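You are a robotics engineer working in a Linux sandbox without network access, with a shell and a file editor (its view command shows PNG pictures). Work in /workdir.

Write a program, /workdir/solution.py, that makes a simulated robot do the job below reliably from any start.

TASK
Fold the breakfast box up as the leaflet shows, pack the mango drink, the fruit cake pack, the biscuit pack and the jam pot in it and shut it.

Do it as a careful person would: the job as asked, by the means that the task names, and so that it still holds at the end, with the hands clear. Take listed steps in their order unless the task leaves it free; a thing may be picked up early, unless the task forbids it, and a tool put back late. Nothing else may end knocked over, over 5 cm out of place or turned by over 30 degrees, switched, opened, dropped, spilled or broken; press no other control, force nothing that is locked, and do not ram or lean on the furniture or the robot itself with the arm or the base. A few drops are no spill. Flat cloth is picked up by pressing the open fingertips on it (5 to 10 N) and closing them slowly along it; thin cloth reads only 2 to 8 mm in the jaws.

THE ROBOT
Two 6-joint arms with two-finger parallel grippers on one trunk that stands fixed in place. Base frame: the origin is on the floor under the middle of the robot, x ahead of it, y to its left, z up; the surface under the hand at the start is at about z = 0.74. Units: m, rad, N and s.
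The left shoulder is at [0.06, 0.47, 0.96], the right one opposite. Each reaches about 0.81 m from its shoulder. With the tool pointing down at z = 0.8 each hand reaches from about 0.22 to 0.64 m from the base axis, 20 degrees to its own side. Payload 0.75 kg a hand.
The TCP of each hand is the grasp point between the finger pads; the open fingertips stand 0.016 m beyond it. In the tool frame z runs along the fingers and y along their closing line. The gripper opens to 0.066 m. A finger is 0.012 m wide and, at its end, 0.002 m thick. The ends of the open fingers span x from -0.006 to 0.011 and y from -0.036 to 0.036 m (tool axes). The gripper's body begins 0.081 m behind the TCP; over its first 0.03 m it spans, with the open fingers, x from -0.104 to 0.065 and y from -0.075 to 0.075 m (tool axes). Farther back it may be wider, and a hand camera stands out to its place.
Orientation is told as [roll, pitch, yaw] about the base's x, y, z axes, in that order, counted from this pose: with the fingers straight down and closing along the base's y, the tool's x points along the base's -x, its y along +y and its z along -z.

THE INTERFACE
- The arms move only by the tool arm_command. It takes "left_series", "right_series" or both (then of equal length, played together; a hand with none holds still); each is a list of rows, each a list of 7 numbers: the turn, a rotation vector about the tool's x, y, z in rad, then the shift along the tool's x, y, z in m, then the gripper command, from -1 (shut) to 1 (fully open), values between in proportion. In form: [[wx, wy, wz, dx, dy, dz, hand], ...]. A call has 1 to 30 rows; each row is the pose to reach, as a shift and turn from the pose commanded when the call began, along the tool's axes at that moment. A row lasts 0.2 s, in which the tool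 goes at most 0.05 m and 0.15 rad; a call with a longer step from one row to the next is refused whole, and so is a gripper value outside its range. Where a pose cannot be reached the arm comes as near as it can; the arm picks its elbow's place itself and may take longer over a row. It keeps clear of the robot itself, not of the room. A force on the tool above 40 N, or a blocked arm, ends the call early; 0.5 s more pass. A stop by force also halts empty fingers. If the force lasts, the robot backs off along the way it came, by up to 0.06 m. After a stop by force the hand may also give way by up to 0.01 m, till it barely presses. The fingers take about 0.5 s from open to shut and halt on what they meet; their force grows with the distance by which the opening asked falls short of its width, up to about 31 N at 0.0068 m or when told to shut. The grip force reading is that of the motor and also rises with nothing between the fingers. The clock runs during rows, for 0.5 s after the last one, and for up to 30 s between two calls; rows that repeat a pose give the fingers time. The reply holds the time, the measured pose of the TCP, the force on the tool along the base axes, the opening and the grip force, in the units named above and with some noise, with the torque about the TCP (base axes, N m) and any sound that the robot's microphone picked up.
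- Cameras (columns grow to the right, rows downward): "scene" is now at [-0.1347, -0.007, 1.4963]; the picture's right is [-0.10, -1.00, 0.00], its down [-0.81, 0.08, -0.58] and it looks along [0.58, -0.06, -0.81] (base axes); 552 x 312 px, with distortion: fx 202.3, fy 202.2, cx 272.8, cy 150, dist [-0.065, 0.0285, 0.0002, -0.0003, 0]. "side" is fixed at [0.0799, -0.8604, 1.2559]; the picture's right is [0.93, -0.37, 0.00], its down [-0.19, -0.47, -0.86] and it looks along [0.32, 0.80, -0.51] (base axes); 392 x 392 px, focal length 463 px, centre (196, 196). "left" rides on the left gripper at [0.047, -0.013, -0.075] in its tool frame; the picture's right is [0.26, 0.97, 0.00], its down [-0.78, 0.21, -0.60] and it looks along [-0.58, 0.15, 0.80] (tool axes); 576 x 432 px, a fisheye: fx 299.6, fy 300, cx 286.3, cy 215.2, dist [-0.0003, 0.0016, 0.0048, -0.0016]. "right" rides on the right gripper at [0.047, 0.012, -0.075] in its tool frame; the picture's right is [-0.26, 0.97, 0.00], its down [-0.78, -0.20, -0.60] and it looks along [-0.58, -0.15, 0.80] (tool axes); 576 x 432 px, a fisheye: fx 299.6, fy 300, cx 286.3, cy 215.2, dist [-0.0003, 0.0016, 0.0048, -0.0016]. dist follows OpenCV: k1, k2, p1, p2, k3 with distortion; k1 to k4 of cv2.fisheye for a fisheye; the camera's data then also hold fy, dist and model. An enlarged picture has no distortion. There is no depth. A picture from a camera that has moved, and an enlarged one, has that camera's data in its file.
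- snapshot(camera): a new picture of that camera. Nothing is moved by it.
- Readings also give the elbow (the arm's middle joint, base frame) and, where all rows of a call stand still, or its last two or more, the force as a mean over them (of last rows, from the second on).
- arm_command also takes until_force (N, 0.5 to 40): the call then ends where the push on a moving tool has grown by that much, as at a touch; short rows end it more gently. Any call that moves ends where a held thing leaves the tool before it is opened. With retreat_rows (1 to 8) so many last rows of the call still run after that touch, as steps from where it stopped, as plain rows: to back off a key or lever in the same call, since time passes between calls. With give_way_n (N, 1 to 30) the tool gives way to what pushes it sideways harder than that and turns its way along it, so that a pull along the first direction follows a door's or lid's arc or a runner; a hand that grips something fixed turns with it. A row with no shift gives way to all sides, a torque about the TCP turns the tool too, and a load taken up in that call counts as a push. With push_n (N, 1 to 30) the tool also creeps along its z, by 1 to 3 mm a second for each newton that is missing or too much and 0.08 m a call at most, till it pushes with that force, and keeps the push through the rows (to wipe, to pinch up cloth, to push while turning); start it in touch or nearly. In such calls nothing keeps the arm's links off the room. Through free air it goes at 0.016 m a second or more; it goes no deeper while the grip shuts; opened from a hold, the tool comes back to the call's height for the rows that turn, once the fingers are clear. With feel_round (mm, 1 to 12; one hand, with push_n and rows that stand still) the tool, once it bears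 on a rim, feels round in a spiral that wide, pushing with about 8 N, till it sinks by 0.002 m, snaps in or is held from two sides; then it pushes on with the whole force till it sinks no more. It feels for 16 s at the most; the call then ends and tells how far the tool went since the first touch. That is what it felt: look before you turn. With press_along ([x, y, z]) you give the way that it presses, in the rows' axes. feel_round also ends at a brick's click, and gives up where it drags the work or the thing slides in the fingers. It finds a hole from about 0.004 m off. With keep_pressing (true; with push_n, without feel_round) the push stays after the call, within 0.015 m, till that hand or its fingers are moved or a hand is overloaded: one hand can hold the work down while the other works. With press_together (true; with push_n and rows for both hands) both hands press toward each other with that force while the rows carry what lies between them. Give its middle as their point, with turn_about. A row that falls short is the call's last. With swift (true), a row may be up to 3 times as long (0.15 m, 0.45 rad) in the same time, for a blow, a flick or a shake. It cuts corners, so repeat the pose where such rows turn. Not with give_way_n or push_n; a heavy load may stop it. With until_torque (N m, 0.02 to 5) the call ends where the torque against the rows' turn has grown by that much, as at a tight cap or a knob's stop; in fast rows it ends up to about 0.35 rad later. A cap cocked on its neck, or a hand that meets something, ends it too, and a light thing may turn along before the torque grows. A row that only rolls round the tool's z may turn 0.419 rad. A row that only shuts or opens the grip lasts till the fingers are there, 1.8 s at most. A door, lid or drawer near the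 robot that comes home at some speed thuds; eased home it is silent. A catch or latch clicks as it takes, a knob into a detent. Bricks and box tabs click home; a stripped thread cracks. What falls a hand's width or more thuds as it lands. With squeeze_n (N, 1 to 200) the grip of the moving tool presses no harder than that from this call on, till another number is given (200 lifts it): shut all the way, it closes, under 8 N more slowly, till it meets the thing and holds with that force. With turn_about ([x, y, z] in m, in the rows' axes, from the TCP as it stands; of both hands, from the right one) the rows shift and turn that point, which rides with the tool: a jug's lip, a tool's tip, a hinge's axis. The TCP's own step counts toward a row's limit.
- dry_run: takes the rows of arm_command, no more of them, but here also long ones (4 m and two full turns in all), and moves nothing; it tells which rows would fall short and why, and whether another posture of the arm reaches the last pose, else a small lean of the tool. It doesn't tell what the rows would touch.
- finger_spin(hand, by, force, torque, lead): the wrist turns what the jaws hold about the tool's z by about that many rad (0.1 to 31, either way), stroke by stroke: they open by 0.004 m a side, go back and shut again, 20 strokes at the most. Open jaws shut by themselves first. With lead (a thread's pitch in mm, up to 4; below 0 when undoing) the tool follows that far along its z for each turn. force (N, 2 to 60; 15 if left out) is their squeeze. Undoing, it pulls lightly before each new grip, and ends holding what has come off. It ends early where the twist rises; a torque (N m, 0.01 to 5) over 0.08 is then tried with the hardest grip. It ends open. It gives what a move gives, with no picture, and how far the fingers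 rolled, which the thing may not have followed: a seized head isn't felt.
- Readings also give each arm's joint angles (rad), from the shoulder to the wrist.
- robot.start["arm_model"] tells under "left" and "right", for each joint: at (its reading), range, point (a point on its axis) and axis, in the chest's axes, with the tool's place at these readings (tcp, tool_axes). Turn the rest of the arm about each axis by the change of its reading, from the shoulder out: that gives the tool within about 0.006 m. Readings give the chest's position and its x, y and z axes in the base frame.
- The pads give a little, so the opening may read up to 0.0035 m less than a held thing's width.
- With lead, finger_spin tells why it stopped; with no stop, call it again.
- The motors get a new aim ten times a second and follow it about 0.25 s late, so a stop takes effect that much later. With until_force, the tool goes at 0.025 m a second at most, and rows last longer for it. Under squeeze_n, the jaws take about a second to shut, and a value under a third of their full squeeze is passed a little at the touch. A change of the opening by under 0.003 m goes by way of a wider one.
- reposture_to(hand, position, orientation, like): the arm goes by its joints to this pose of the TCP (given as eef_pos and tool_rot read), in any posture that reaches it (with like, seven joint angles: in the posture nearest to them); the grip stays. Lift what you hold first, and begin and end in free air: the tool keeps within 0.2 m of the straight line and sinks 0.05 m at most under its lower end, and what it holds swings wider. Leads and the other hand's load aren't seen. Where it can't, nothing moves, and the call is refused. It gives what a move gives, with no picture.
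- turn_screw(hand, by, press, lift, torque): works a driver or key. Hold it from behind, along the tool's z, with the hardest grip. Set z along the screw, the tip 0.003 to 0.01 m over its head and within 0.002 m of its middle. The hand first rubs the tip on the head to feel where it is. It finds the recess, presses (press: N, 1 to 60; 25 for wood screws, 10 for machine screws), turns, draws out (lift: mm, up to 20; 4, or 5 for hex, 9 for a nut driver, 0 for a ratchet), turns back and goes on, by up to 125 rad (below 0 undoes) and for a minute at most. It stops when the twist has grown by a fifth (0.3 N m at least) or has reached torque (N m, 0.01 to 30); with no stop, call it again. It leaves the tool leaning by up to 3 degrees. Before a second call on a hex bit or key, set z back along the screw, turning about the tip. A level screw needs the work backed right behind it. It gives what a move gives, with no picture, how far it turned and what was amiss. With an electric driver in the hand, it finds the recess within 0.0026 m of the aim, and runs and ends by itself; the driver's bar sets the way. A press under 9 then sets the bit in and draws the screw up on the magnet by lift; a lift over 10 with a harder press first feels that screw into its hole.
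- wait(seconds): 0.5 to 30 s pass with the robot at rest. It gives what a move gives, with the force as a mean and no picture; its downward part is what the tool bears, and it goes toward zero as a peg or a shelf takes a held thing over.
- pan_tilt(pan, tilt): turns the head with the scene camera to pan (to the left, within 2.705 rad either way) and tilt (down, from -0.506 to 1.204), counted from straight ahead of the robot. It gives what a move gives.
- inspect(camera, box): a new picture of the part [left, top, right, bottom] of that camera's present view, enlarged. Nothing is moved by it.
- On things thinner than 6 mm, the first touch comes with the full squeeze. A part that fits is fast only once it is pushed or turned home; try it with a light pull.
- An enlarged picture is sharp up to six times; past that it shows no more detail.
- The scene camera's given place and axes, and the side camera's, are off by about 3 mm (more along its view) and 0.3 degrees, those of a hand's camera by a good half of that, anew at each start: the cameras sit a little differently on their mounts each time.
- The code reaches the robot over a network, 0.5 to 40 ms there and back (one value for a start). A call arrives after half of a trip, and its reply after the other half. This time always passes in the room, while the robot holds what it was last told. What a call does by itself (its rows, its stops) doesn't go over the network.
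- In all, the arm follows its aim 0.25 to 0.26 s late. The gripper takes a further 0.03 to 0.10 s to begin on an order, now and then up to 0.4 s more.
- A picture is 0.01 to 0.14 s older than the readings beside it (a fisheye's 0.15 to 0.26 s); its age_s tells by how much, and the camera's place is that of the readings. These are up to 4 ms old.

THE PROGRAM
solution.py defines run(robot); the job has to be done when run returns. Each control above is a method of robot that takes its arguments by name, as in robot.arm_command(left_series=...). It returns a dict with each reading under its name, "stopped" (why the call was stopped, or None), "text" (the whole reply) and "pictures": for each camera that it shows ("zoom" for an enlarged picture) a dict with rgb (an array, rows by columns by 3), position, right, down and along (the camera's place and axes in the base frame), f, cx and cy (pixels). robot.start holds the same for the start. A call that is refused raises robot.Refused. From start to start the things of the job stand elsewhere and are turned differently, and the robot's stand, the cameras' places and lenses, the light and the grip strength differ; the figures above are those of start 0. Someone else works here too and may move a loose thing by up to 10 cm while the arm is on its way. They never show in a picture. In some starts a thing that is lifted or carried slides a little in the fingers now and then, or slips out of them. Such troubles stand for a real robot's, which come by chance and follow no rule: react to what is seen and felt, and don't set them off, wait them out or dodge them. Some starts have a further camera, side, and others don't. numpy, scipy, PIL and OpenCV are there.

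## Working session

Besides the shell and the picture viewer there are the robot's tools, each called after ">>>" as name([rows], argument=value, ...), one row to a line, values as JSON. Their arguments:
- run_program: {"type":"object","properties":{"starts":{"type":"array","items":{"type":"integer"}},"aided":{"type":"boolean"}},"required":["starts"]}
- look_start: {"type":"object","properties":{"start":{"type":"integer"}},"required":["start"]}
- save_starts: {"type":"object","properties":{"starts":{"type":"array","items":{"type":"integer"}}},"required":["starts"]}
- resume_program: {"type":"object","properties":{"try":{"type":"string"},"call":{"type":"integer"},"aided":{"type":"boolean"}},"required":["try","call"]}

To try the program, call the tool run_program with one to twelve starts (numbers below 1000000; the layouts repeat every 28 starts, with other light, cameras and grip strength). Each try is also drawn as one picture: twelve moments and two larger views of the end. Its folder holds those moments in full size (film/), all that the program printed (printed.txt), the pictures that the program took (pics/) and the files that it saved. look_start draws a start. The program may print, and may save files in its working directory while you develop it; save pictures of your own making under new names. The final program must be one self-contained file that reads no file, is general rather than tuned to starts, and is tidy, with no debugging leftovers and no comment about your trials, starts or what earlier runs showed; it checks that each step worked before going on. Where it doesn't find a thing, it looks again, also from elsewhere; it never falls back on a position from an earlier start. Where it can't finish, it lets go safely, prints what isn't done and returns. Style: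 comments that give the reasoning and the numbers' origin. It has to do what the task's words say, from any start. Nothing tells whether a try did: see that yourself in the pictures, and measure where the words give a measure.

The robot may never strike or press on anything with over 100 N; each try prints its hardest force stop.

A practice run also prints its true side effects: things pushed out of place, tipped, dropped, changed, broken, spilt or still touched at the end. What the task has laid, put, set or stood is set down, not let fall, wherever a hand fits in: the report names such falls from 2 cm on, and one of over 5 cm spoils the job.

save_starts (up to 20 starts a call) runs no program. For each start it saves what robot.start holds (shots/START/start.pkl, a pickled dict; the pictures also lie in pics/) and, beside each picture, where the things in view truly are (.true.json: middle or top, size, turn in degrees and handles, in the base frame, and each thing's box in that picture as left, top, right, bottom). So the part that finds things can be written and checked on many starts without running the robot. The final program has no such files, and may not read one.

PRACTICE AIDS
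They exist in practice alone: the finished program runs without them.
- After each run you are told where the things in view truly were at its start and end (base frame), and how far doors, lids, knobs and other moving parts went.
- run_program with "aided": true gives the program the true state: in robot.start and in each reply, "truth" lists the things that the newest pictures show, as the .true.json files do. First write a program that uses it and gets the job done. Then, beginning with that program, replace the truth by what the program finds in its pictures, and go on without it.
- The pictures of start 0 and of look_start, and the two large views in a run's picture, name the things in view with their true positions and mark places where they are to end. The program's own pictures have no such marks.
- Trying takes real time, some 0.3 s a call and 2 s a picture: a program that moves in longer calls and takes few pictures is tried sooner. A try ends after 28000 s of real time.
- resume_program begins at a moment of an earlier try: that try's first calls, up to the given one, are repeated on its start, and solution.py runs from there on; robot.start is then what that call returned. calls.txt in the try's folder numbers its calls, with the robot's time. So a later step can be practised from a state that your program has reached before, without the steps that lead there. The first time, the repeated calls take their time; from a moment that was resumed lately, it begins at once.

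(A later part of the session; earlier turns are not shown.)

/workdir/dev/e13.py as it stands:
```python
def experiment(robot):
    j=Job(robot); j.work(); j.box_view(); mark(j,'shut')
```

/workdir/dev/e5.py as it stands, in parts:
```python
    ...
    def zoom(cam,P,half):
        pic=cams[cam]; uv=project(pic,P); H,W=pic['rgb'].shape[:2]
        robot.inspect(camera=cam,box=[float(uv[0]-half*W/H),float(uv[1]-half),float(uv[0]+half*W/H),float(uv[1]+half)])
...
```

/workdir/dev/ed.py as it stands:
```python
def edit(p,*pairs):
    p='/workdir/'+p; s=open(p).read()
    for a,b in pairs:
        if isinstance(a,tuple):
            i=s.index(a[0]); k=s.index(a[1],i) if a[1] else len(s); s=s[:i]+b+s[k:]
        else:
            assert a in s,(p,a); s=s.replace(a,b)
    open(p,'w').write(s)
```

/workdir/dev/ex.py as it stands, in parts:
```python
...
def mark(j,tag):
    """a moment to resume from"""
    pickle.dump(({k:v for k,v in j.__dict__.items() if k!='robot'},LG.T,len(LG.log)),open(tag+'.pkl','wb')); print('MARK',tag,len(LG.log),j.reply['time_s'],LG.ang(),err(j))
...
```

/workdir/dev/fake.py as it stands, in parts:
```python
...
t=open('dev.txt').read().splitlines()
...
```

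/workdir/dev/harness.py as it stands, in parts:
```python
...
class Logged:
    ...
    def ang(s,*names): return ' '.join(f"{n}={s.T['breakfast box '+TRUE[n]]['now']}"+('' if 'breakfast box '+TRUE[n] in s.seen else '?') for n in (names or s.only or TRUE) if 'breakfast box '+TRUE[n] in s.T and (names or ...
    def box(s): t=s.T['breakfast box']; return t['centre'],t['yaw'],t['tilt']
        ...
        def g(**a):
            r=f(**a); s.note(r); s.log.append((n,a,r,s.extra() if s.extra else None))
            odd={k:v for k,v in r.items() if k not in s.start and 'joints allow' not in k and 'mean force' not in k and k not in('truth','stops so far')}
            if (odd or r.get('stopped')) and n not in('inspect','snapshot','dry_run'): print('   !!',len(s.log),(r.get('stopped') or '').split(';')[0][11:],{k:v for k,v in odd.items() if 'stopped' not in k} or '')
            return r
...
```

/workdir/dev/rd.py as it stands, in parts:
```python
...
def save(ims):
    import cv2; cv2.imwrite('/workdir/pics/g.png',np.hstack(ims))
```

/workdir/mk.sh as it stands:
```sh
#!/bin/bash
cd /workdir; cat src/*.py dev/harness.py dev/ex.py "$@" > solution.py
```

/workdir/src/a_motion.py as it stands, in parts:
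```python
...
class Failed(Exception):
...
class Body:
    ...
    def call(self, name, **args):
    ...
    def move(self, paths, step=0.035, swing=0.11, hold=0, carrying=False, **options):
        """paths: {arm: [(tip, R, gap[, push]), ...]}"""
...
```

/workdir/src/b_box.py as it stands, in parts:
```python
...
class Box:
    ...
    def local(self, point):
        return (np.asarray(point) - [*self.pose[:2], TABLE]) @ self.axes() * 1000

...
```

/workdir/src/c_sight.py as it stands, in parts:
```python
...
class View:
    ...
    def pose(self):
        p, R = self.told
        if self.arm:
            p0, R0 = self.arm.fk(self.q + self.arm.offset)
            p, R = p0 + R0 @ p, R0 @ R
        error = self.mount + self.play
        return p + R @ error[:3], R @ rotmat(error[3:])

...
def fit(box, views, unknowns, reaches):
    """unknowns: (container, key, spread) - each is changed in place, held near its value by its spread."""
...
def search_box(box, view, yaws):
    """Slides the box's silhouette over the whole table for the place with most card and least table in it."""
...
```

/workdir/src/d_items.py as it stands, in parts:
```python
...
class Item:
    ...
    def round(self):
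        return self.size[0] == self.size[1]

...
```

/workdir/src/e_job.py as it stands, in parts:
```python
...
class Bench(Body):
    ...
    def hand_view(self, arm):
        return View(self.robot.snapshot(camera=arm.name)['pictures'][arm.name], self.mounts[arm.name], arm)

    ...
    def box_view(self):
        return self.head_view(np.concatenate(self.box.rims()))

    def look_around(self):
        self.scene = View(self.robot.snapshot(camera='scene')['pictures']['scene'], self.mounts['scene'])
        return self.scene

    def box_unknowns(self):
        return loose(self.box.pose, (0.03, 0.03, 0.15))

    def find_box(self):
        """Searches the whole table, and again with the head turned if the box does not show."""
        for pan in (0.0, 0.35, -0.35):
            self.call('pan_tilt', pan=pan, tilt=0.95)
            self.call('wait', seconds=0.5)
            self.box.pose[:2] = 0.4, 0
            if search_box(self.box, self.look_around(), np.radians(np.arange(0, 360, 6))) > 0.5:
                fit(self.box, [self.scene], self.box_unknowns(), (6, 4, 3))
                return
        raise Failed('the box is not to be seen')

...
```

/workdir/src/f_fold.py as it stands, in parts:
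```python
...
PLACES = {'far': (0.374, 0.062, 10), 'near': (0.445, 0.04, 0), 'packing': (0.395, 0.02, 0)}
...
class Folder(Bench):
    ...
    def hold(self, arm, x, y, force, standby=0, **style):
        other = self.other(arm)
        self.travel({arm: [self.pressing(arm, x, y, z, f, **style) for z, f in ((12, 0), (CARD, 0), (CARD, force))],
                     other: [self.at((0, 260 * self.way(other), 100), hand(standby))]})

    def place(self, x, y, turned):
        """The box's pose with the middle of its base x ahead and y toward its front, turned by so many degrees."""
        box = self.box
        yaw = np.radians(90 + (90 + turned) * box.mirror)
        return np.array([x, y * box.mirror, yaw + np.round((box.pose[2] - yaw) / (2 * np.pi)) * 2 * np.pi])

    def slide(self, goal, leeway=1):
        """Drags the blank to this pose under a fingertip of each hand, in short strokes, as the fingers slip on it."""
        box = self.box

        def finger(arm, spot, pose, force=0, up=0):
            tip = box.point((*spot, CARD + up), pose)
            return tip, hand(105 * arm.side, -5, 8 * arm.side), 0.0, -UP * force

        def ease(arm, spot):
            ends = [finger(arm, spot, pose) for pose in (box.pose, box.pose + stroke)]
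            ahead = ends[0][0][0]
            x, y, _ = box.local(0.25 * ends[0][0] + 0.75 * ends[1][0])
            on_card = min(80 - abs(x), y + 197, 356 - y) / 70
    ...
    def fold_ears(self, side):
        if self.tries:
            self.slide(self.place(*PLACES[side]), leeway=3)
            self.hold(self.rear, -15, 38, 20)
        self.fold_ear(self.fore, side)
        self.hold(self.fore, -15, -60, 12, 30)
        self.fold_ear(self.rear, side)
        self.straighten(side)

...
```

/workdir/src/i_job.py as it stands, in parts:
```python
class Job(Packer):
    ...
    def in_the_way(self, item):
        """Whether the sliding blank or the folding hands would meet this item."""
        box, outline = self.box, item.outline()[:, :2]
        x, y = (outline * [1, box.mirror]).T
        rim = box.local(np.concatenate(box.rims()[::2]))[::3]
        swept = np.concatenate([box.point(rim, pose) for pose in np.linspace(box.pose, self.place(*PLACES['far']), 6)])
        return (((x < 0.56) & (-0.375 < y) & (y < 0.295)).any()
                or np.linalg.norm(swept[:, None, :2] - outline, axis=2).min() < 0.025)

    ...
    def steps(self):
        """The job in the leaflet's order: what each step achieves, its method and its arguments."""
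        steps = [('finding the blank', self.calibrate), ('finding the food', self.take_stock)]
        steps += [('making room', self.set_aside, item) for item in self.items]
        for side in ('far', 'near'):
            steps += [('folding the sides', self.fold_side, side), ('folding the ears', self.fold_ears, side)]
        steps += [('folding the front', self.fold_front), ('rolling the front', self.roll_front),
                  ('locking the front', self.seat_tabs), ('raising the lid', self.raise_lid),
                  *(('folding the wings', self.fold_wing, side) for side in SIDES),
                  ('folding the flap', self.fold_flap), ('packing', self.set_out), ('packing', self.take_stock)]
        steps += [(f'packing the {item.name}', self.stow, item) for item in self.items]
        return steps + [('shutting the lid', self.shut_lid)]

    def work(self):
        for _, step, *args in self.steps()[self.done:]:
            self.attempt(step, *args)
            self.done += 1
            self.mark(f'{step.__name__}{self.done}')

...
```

```bash
cd /workdir && ls pics | head -50; ls dev; cat dev/rd.py; ls runs/063_start50 | head -20; cat runs/063_start50/printed.txt | head
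```

```text
all_scene.png
g.png
rect.png
z.png
a10.py
a2.py
a3.py
a4.py
a5.py
a6.py
a7.py
a8.py
a9.py
base0.py
box.py
cal.pkl
cam.py
clear.py
d1.py
d2.py
dry.py
e1.py
e10.py
e11.py
e12.py
e13.py
e14.py
e15.py
e2.py
e3.py
e4.py
e5.py
e6.py
e7.py
e7_walk.py
e8.py
e9.py
ed.py
ex.py
f_fold_clamp.txt
fake.py
harness.py
items_eval.py
items_set.py
kin.py
lag.pkl
mkfinal.py
moved.py
piv.py
rd.py
rect.py
rollstat.py
sheet.py
sum.sh
t.sh
t1.py
t2.py
t3.py
t4.py
t5.py
t6.py
t7.py
t8.py
top.py
"""helpers to read a run: j=state(run,tag); log=calls(run)"""
import sys,pickle,numpy as np,importlib.util
np.set_printoptions(precision=1,suppress=True,linewidth=200)
def mod(run):
    sp=importlib.util.spec_from_file_location('sol',f'/workdir/runs/{run}/solution.py' if run else '/workdir/solution.py'); m=importlib.util.module_from_spec(sp); sys.modules['sol']=m; sp.loader.exec_module(m); np.set_printoptions(precision=1); return m
def state(S,run,tag):
    d,T,n=pickle.load(open(f'/workdir/runs/{run}/{tag}.pkl','rb')); j=S.Job.__new__(S.Job); j.__dict__.update(d); return j
def calls(run): return pickle.load(open(f'/workdir/runs/{run}/log.pkl','rb'))[1]
def trace(S,run,tag,a,b,arm='fore',spot=(0,0,0)):
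    j=state(S,run,tag); L=calls(run); A=getattr(j,arm)
    for k in range(a,b+1):
        n,args,r,_=L[k-1]
        if 'left_eef_pos' not in r: continue
        A.read(r); print('  ',k,j.where(A,spot),'F',np.round(A.force@j.box.axes()),round(A.opening*1000,1))
    return j
def view(S,j,L,k):
    """the picture of call k as a View"""
    n,args,r,_=L[k-1]; (cam,pic),=r['pictures'].items(); arm=getattr(j,cam,None) if cam in('left','right') else None
    if arm: arm.read(next(e[2] for e in L[k-1::-1] if 'left_eef_pos' in e[2]))
    return S.View(pic,j.mounts[cam if arm else 'scene'],arm)
def draw(S,j,v,h=400):
    import cv2
    im=np.ascontiguousarray(np.asarray(v.picture['rgb'])[...,::-1])
    for rim in j.box.rims()[1::2]: cv2.polylines(im,[np.round(np.clip(v.project(rim),-3000,3000)*16).astype(np.int32)],True,(0,0,255),1,cv2.LINE_AA,4)
    for p in v.edges(j.box,8)[1]: cv2.circle(im,tuple(np.round(p).astype(int)),2,(0,200,0),-1)
    return cv2.resize(im,(int(im.shape[1]*h/im.shape[0]),h))
def save(ims):
    import cv2; cv2.imwrite('/workdir/pics/g.png',np.hstack(ims))
106.pkl
117.pkl
121.pkl
145.pkl
147.pkl
148.pkl
149.pkl
154.pkl
162.pkl
173.pkl
177.pkl
183.pkl
189.pkl
191.pkl
192.pkl
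193.pkl
197.pkl
199.pkl
200.pkl
204.pkl
```

```bash
cd /workdir && ls runs | head -8; ls runs/001*/pics | head -20; ls runs/002*/pics | head
```

```text
003_start4
004_start4
005_start4
006_start4
007_start4
008_start20
008_start4
008_start7ls: cannot access 'runs/001*/pics': No such file or directory
ls: cannot access 'runs/002*/pics': No such file or directory
```

```bash
cd /workdir && ls runs/003*/pics | head -20; ls start0/pics shots/0/pics; python3 -c "
from PIL import Image
for f in ['pics/z.png','pics/rect.png']: print(Image.open(f).size)"
```

```text
000_left.json
000_left.png
000_right.json
000_right.png
000_scene.json
000_scene.png
000_side.json
000_side.png
003_zoom.json
003_zoom.png
004_zoom.json
004_zoom.png
005_zoom.json
005_zoom.png
006_zoom.json
006_zoom.png
007_zoom.json
007_zoom.png
008_zoom.json
008_zoom.png
shots/0/pics:
000_left.json
000_left.png
000_left.true.json
000_right.json
000_right.png
000_right.true.json
000_scene.json
000_scene.png
000_scene.true.json
000_side.json
000_side.png
000_side.true.json

start0/pics:
000_left.json
000_left.png
000_right.json
000_right.png
000_scene.json
000_scene.png
000_side.json
000_side.png
(1656, 1890)
(1800, 960)
```

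View /workdir/start0/pics/000_scene.png

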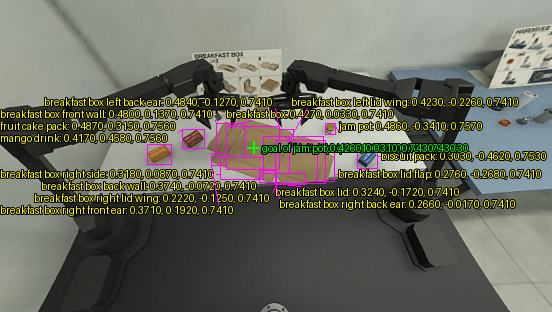

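```bash
cd /workdir && python3 -c "
from PIL import Image
import glob
fs=sorted(glob.glob('runs/003_start4/pics/*zoom.png'))[:8]
ims=[Image.open(f).convert('RGB') for f in fs]
print([(f[-12:],i.size) for f,i in zip(fs,ims)])
W=Image.new('RGB',(1200,450))
for k,i in enumerate(ims):
    i=i.copy(); i.thumbnail((300,225)); W.paste(i,(k%4*300,k//4*225))
W.save('pics/g.png')"
```

```text
[('003_zoom.png', (552, 315)), ('004_zoom.png', (552, 315)), ('005_zoom.png', (552, 315)), ('006_zoom.png', (552, 315)), ('007_zoom.png', (552, 315)), ('008_zoom.png', (552, 315)), ('009_zoom.png', (552, 315)), ('010_zoom.png', (552, 315))]
```

View /workdir/pics/g.png

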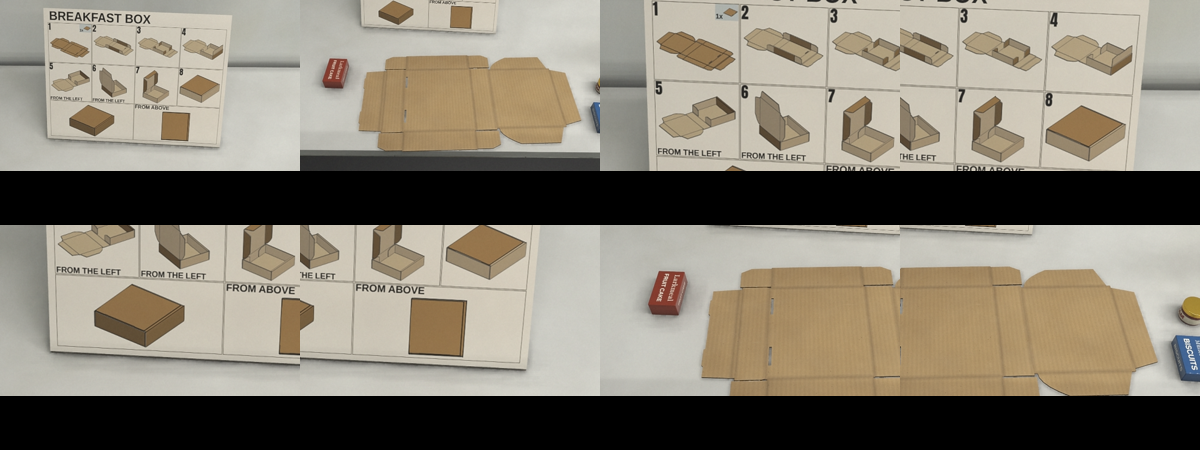

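```bash
cd /workdir && python3 - <<'E'
import json,glob
for s in range(28):
    T={t['name']:t for t in (lambda d: d if isinstance(d,list) else d.get('things',d))(json.load(open(f'shots/{s}/pics/000_scene.true.json')))}
    b=T['breakfast box']
    oth=[(n,[round(v,2) for v in t['centre'][:2]]) for n,t in T.items() if not n.startswith('breakfast box')]
    print(s,[round(v,3) for v in b['centre'][:2]],round(b['yaw']),' '.join(f"{n[:4]}{c}" for n,c in oth))
E
grep -h missing runs/063_start5[045]/dev.txt | tr -d '\n' | cut -c1-1500
```

```text
0 [0.427, 0.033] 153 mang[0.42, 0.46] frui[0.49, 0.32] bisc[0.3, -0.46] jam [0.49, -0.34]
1 [0.453, 0.088] 153 mang[0.41, 0.4] frui[0.59, 0.45] bisc[0.47, -0.27] jam [0.45, -0.42]
2 [0.413, 0.019] -1 mang[0.39, 0.49] frui[0.5, 0.42] bisc[0.34, -0.5] jam [0.55, -0.24]
3 [0.427, -0.035] 146 mang[0.32, 0.31] frui[0.43, 0.34] bisc[0.24, -0.44] jam [0.48, -0.41]
4 [0.383, 0.002] -178 mang[0.31, 0.48] frui[0.45, 0.28] bisc[0.32, -0.41] jam [0.41, -0.44]
5 [0.427, 0.185] 177 mang[0.33, 0.45] frui[0.49, 0.5] bisc[0.44, -0.28] jam [0.57, -0.26]
6 [0.406, -0.122] -11 mang[0.37, 0.46] frui[0.51, 0.33] bisc[0.3, -0.43] jam [0.39, -0.41]
7 [0.462, 0.07] -175 mang[0.32, 0.32] frui[0.33, 0.44] bisc[0.33, -0.37] jam [0.45, -0.48]
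8 [0.403, 0.111] 169 mang[0.31, 0.51] frui[0.52, 0.51] bisc[0.32, -0.33] jam [0.51, -0.28]
9 [0.361, 0.012] 159 mang[0.33, 0.35] frui[0.49, 0.46] bisc[0.42, -0.43] jam [0.56, -0.32]
10 [0.374, 0.068] -155 mang[0.3, 0.48] frui[0.51, 0.35] bisc[0.37, -0.36] jam [0.36, -0.51]
11 [0.413, 0.111] -173 mang[0.35, 0.47] frui[0.34, 0.38] bisc[0.51, -0.42] jam [0.41, -0.39]
12 [0.417, 0.165] 158 mang[0.32, 0.39] frui[0.59, 0.37] bisc[0.3, -0.29] jam [0.4, -0.32]
13 [0.454, 0.052] -169 mang[0.39, 0.37] frui[0.56, 0.32] bisc[0.29, -0.35] jam [0.4, -0.35]
14 [0.47, 0.091] -169 mang[0.44, 0.33] frui[0.56, 0.41] bisc[0.44, -0.34] jam [0.58, -0.38]
15 [0.315, 0.034] -159 mang[0.24, 0.41] frui[0.47, 0.42] bisc[0.29, -0.47] jam [0.32, -0.35]
16 [0.397, 0.087] 174 mang[0.37, 0.35] frui[0.5, 0.37] bisc[0.49, -0.42] jam [0.29, -0.46]
17 [0.455, 0.008] -172 mang[0.4, 0.47] frui[0.44, 0.34] bisc[0.3, -0.38] jam [0.31, -0.24]
18 [0.383, 0.007] -159 mang[0.32, 0.41] frui[0.61, 0.31] bisc[0.3, -0.34] jam [0.32, -0.48]
19 [0.455, -0.007] -167 mang[0.36, 0.33] frui[0.48, 0.33] bisc[0.57, -0.43] jam [0.35, -0.29]
20 [0.436, 0.033] -175 mang[0.35, 0.32] frui[0.46, 0.3] bisc[0.37, -0.41] jam [0.59, -0.35]
21 [0.359, 0.076] 156 mang[0.54, 0.29] frui[0.26, 0.45] bisc[0.25, -0.4] jam [0.44, -0.41]
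22 [0.475, 0.011] -165 mang[0.43, 0.42] frui[0.6, 0.29] bisc[0.4, -0.35] jam [0.54, -0.38]
23 [0.378, 0.038] -172 mang[0.52, 0.31] frui[0.33, 0.36] bisc[0.52, -0.38] jam [0.29, -0.32]
24 [0.429, 0.066] 168 mang[0.36, 0.36] frui[0.59, 0.33] bisc[0.38, -0.38] jam [0.55, -0.44]
25 [0.384, 0.101] -167 mang[0.37, 0.35] frui[0.5, 0.4] bisc[0.33, -0.31] jam [0.39, -0.49]
26 [0.428, 0.111] 169 mang[0.43, 0.56] frui[0.32, 0.39] bisc[0.53, -0.28] jam [0.34, -0.34]
27 [0.423, 0.114] -15 mang[0.24, 0.3] frui[0.3, 0.43] bisc[0.27, -0.45] jam [0.45, -0.44]
   missing [-96.  57.  -4.]   missing [-44.  29.  -2.]   missing [ 6. -2.  0.]   missing [-4.  1. -0.]   missing [ 81.  -6. -14.]   missing [54. -1. -6.]   missing [12.  2. -2.]   missing [-0. -0.  1.]   missing [6. 9. 1.]   missing [-53. -44.  21.]   missing [-34. -30.  13.]   missing [-16. -15.   5.]   missing [-2. -1.  0.]   missing [ 79. -15. -13.]   missing [51. -7. -6.]   missing [11. -2. -2.]   missing [-2.  2.  0.]   missing [-3. 10.  4.]   missing [ -48. -176.    5.]   missing [ -31. -116.    4.]   missing [-14. -60.   2.]   missing [ 0. -4.  1.]   missing [84. 10. 14.]   missing [57.  4.  6.]   missing [18.  0.  3.]   missing [-0.  0.  1.]   missing [ 3. -7. -2.]
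```

```bash
cd /workdir && cat dev/moved.py; grep -l -E "slipped|left the tool" runs/05[2-9]*/dev.txt runs/06*/dev.txt | while read f; do grep -H -B3 -A6 -E "Trying again.*(slipped|left the tool)" $f | sed -E 's/runs\///; s/\/dev.txt//; s/ front=.*//' | cut -c1-170; done | head -70
```

```text
import sys,glob,pickle,numpy as np
np.set_printoptions(precision=0,suppress=True)
for d in sys.argv[1:]:
    first,L=pickle.load(open(d+'/log.pkl','rb')); last={}
    for k,e in enumerate(L):
        if not e: continue
        n,a,r,_=e
        if 'left_eef_pos' in r: rd=r
        for t in r.get('truth') or []:
            if t['name'] in('jam pot','biscuit pack','mango drink','fruit cake pack'):
                c=np.array(t['centre']); p=last.get(t['name'])
                dist=min((np.linalg.norm(c-rd[s+'_eef_pos']),s) for s in('left','right'))
                if p is not None and np.linalg.norm(c-p[0])>.005 and rd[dist[1]+'_finger_gap']>.06 and rd['time_s']-p[2]<60:
                    print(d[5:],t['name'][:5],'calls',p[1],k+1,n,'t',p[2],rd['time_s'],'moved',(c-p[0])*1000,'dist',round(dist[0]*1000))
                last[t['name']]=c,k+1,rd['time_s']
055_start14-   see fruit 2.6 [559. 410. 237.]  err [-1.  0.] 0 tilt 0
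055_start14-gripped 312 556.7 l [-161.8 -390.7    3.6] F [0. 0. 4.] 49.8
055_start14-   !! 314 row 15 (left hand): the held thing left the tool 
055_start14:Trying again: stopped in row 15 (left hand): the held thing left the tool.
055_start14-   located (154, 0.024)
055_start14-   see fruit 2.4 [540. 376.  13.]  err [ 0. -1.] 0 tilt 0
055_start14-   plan (6.7, 'left', (66.0, 180, 0, 0), (180, 0))
055_start14-   see fruit 2.7 [539. 377. 193.]  err [-1. -0.] 0 tilt 0
055_start14-gripped 329 580.8 l [-140.7 -355.8    2.8] F [2. 0. 4.] 49.6
055_start14-put 333 591.9 l [ 42.2 -23.5   7.8] F [-2.  2.  2.] 49.6
055_start6-   see fruit 3.9 [512. 320. 231.]  err [ 7. -5.] -1 tilt 0
055_start6-gripped 35 41.2 l [ -6.6 460.    3.6] F [-3. -1.  6.] 49.7  err[ 2.6 -4.4 -0.6]
055_start6-   !! 36 row 3 (left hand): the held thing left the tool 
055_start6:Trying again: stopped in row 3 (left hand): the held thing left the tool.
055_start6-   see jam p 1.5 [ 389. -411.  248.]  err [-0. -2.] -15 tilt 0
055_start6-   see biscu 3.1 [ 302. -431.   76.]  err [ 2. -1.] 1 tilt 0
055_start6-   see mango 2.7 [373. 450. 313.]  err [ 5. -8.] 0 tilt 0
055_start6-   see fruit 2.4 [505. 321.  51.]  err [ 5. -8.] 0 tilt 0
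055_start6-   plan (13.9, 'left', (66.0, 180, 0, 0), (180, 0))
055_start6-   see fruit 2.9 [507. 322.  51.]  err [ 7. -7.] 0 tilt 0
--
055_start6-   see biscu 3.1 [ 301. -431.  255.]  err [ 1. -1.] 0 tilt 0
055_start6-gripped 287 504.4 r [ 110.6 -403.9    6.4] F [-1. -0.  4.] 46.5
055_start6-   !! 289 row 11 (right hand): the held thing left the tool 
055_start6:Trying again: stopped in row 11 (right hand): the held thing left the tool.
055_start6-   located (169, 0.022)
055_start6-   see biscu 2.7 [ 307. -395.  234.]  err [ 2. -1.] 0 tilt 0
055_start6-   plan (2.1, 'right', (66.0, 180, 0, 10), (180, 0))
055_start6-   see biscu 3.0 [ 304. -395.  234.]  err [-1. -1.] 0 tilt 0
055_start6-gripped 305 531.0 r [ 106.  -369.1    6.3] F [-0. -0.  2.] 46.9
055_start6-put 309 542.0 r [ 40.8 -42.4  10.6] F [1. 0. 5.] 46.2
058_start20-   see mango 2.7 [400. 400. 180.]  err [-1. -1.] 0 tilt 0
058_start20-gripped 320 560.0 l [  -8.7 -382.1    5.1] F [-3. -1.  6.] 45.8
058_start20-   !! 321 row 3 (left hand): the held thing left the tool 
058_start20:Trying again: stopped in row 3 (left hand): the held thing left the tool.
058_start20-   located (237, 0.021)
058_start20-   see mango 3.4 [399. 400.   1.]  err [-1. -1.] 1 tilt 0
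058_start20-   plan (5.4, 'left', (66.0, 180, 0, 0), (0, 0))
058_start20-   see mango 2.9 [398. 400. 180.]  err [-2. -1.] 0 tilt 0
058_start20-   see mango 2.8 [399. 400. 180.]  err [-1. -1.] 0 tilt 0
058_start20-gripped 339 584.1 l [  -8.  -381.8    5.6] F [-1. -0.  4.] 45.8
058_start23-   see mango 3.2 [518. 371. 180.]  err [-10.   0.] 1 tilt 0
058_start23-gripped 311 547.7 l [-122.5 -355.1    4.9] F [ 0. -0.  6.] 45.6
058_start23-   !! 313 row 14 (left hand): the held thing left the tool 
058_start23:Trying again: stopped in row 14 (left hand): the held thing left the tool.
058_start23-   located (213, 0.027)
058_start23-   see mango 3.0 [503. 327.  34.]  err [-10.  -2.] 1 tilt 0
058_start23-   plan (4.8, 'left', (66.0, 180, 0, 0), (0, 0))
058_start23-   see mango 3.6 [503. 329.  33.]  err [-10.  -0.] 0 tilt 0
058_start23-   see mango 3.4 [504. 329.  33.]  err [-9.  0.] 0 tilt 0
058_start23-gripped 331 575.8 l [-109.2 -311.2    5.1] F [0. 0. 6.] 45.6
063_start50-   see biscu 2.5 [ 400. -431.   -0.]  err [-10.  -5.] -1 tilt 0
063_start50-gripped 312 539.3 r [ -9.5 450.7   5.2] F [0. 0. 6.] 44.5
063_start50-   !! 313 row 3 (right hand): the held thing left the tool 
063_start50:Trying again: stopped in row 3 (right hand): the held thing left the tool.
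063_start50-   located (186, 0.015)
063_start50-   see biscu 3.1 [ 399. -429.  179.]  err [-9. -3.] -2 tilt 0
063_start50-   plan (9.6, 'right', (66.0, 0, 10, 0), (0, 10))
063_start50-   see biscu 2.9 [ 399. -430.   -0.]  err [-9. -4.] -1 tilt 0
063_start50-   see biscu 2.5 [ 398. -430.  180.]  err [-10.  -4.] -1 tilt 0
063_start50-gripped 331 563.2 r [ -7.5 450.7   6.2] F [-0.  0.  6.] 44.5
```

```bash
cd /workdir && python3 - <<'E'
import sys; sys.path.insert(0,'dev')
from ed import edit
edit('src/i_job.py',
("""        for side in ('far', 'near'):
            steps += [('folding the sides', self.fold_side, side), ('folding the ears', self.fold_ears, side)]
""","""        steps += [('folding the sides', self.fold_side, side) for side in ('near', 'far')]
        steps += [('folding the ears', self.fold_ears, side) for side in ('far', 'near')]
"""),
("self.place(*PLACES['far']), 6)","self.place(*PLACES['near']), 6)"))
edit('src/f_fold.py',
("""        if self.tries:
            self.slide(self.place(*PLACES[side]), leeway=3)
            self.hold(self.rear, -15, 38, 20)
""","""        if self.tries or side == 'near':
            self.slide(self.place(*PLACES[side]), leeway=1.5)
            self.hold(self.rear, -15, 38, 24)
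"""))
edit('src/e_job.py',
("""        for pan in (0.0, 0.35, -0.35):
            self.call('pan_tilt', pan=pan, tilt=0.95)
            self.call('wait', seconds=0.5)
            self.box.pose[:2] = 0.4, 0
            if search_box(self.box, self.look_around(), np.radians(np.arange(0, 360, 6))) > 0.5:
                fit(self.box, [self.scene], self.box_unknowns(), (6, 4, 3))
                return
""","""        box = self.box

        def likeness(back):
            box.pose[:2], box.angles['back'] = (0.4, 0), back
            return search_box(box, self.scene, np.radians(np.arange(0, 360, 6)))

        # Food that has fallen on the open lid weighs it down.
        backs = (4, 14, 24, 34) if 0 < box.angles['back'] < 45 else [box.angles['back']]
        for pan in (0.0, 0.35, -0.35):
            self.call('pan_tilt', pan=pan, tilt=0.95)
            self.call('wait', seconds=0.5)
            self.look_around()
            if likeness(max(backs, key=likeness)) > 0.5:
                fit(box, [self.scene], self.box_unknowns(), (6, 4, 3))
                return
"""))
E
cat > dev/e16.py <<'E'
class Dropper(Job):
    """drops each item once on its way into the box"""
    def route(s,arm,item,end,R):
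        path=Job.route(s,arm,item,end,R)
        if s.done>10 and item.name not in s.__dict__.setdefault('dropped',set()):
            s.dropped.add(item.name); mark(s,'carry_'+item.name[:3])
            rng=np.random.default_rng(int(abs(s.robot.start['left_eef_pos'][0])*1e4)+len(s.dropped))
            k=int(np.clip(rng.uniform(.25,.95)*len(path),2,len(path)-2))
            print('DROP',item.name,'at',np.round(s.box.local(path[k][0])))
            path=path[:k]+[(*path[k][:2],arm.opening+.006)]*4+[path[k]]*8
            s.move({arm:path[:1]},step=.012); s.move({arm:path[1:]},step=.028); s.call('wait',seconds=1.5)
            s.look_around(); s.hand_view(arm); t=LG.T[item.name]; print('LIES',np.round(s.box.local(t['centre'])),'tilt',t.get('tilt'),LG.ang('back','lid'))
            mark(s,'drop_'+item.name[:3])
            raise Failed('injected drop')
        return path
def experiment(robot):
    j=Dropper(robot); j.work(); j.box_view(); mark(j,'shut')
E
./mk.sh dev/e13.py; for s in 0 6 15; do CL=6 python3 dev/fake.py $s 2>&1 | tail -12 | cut -c1-220; done
```

```text
0 | sim time | 578.9 | lines | 401
    send:224<roll_front:991<attempt:1469 hands -5 rrail/lcam
    send:224<roll_front:993<attempt:1469 hands -2 rrail/lcam
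6 | sim time | 581.9 | lines | 401
    send:224<roll_front:991<attempt:1469 hands -5 rrail/lcam
    send:224<roll_front:993<attempt:1469 hands -2 rrail/lcam
15 | sim time | 549.3 | lines | 386
    send:224<roll_front:991<attempt:1469 hands -5 rrail/lcam
    send:224<roll_front:993<attempt:1469 hands -2 rrail/lcam
```

```bash
cd /workdir && ./mk.sh dev/e16.py && python3 -m py_compile solution.py
```

```text
(no output)
```

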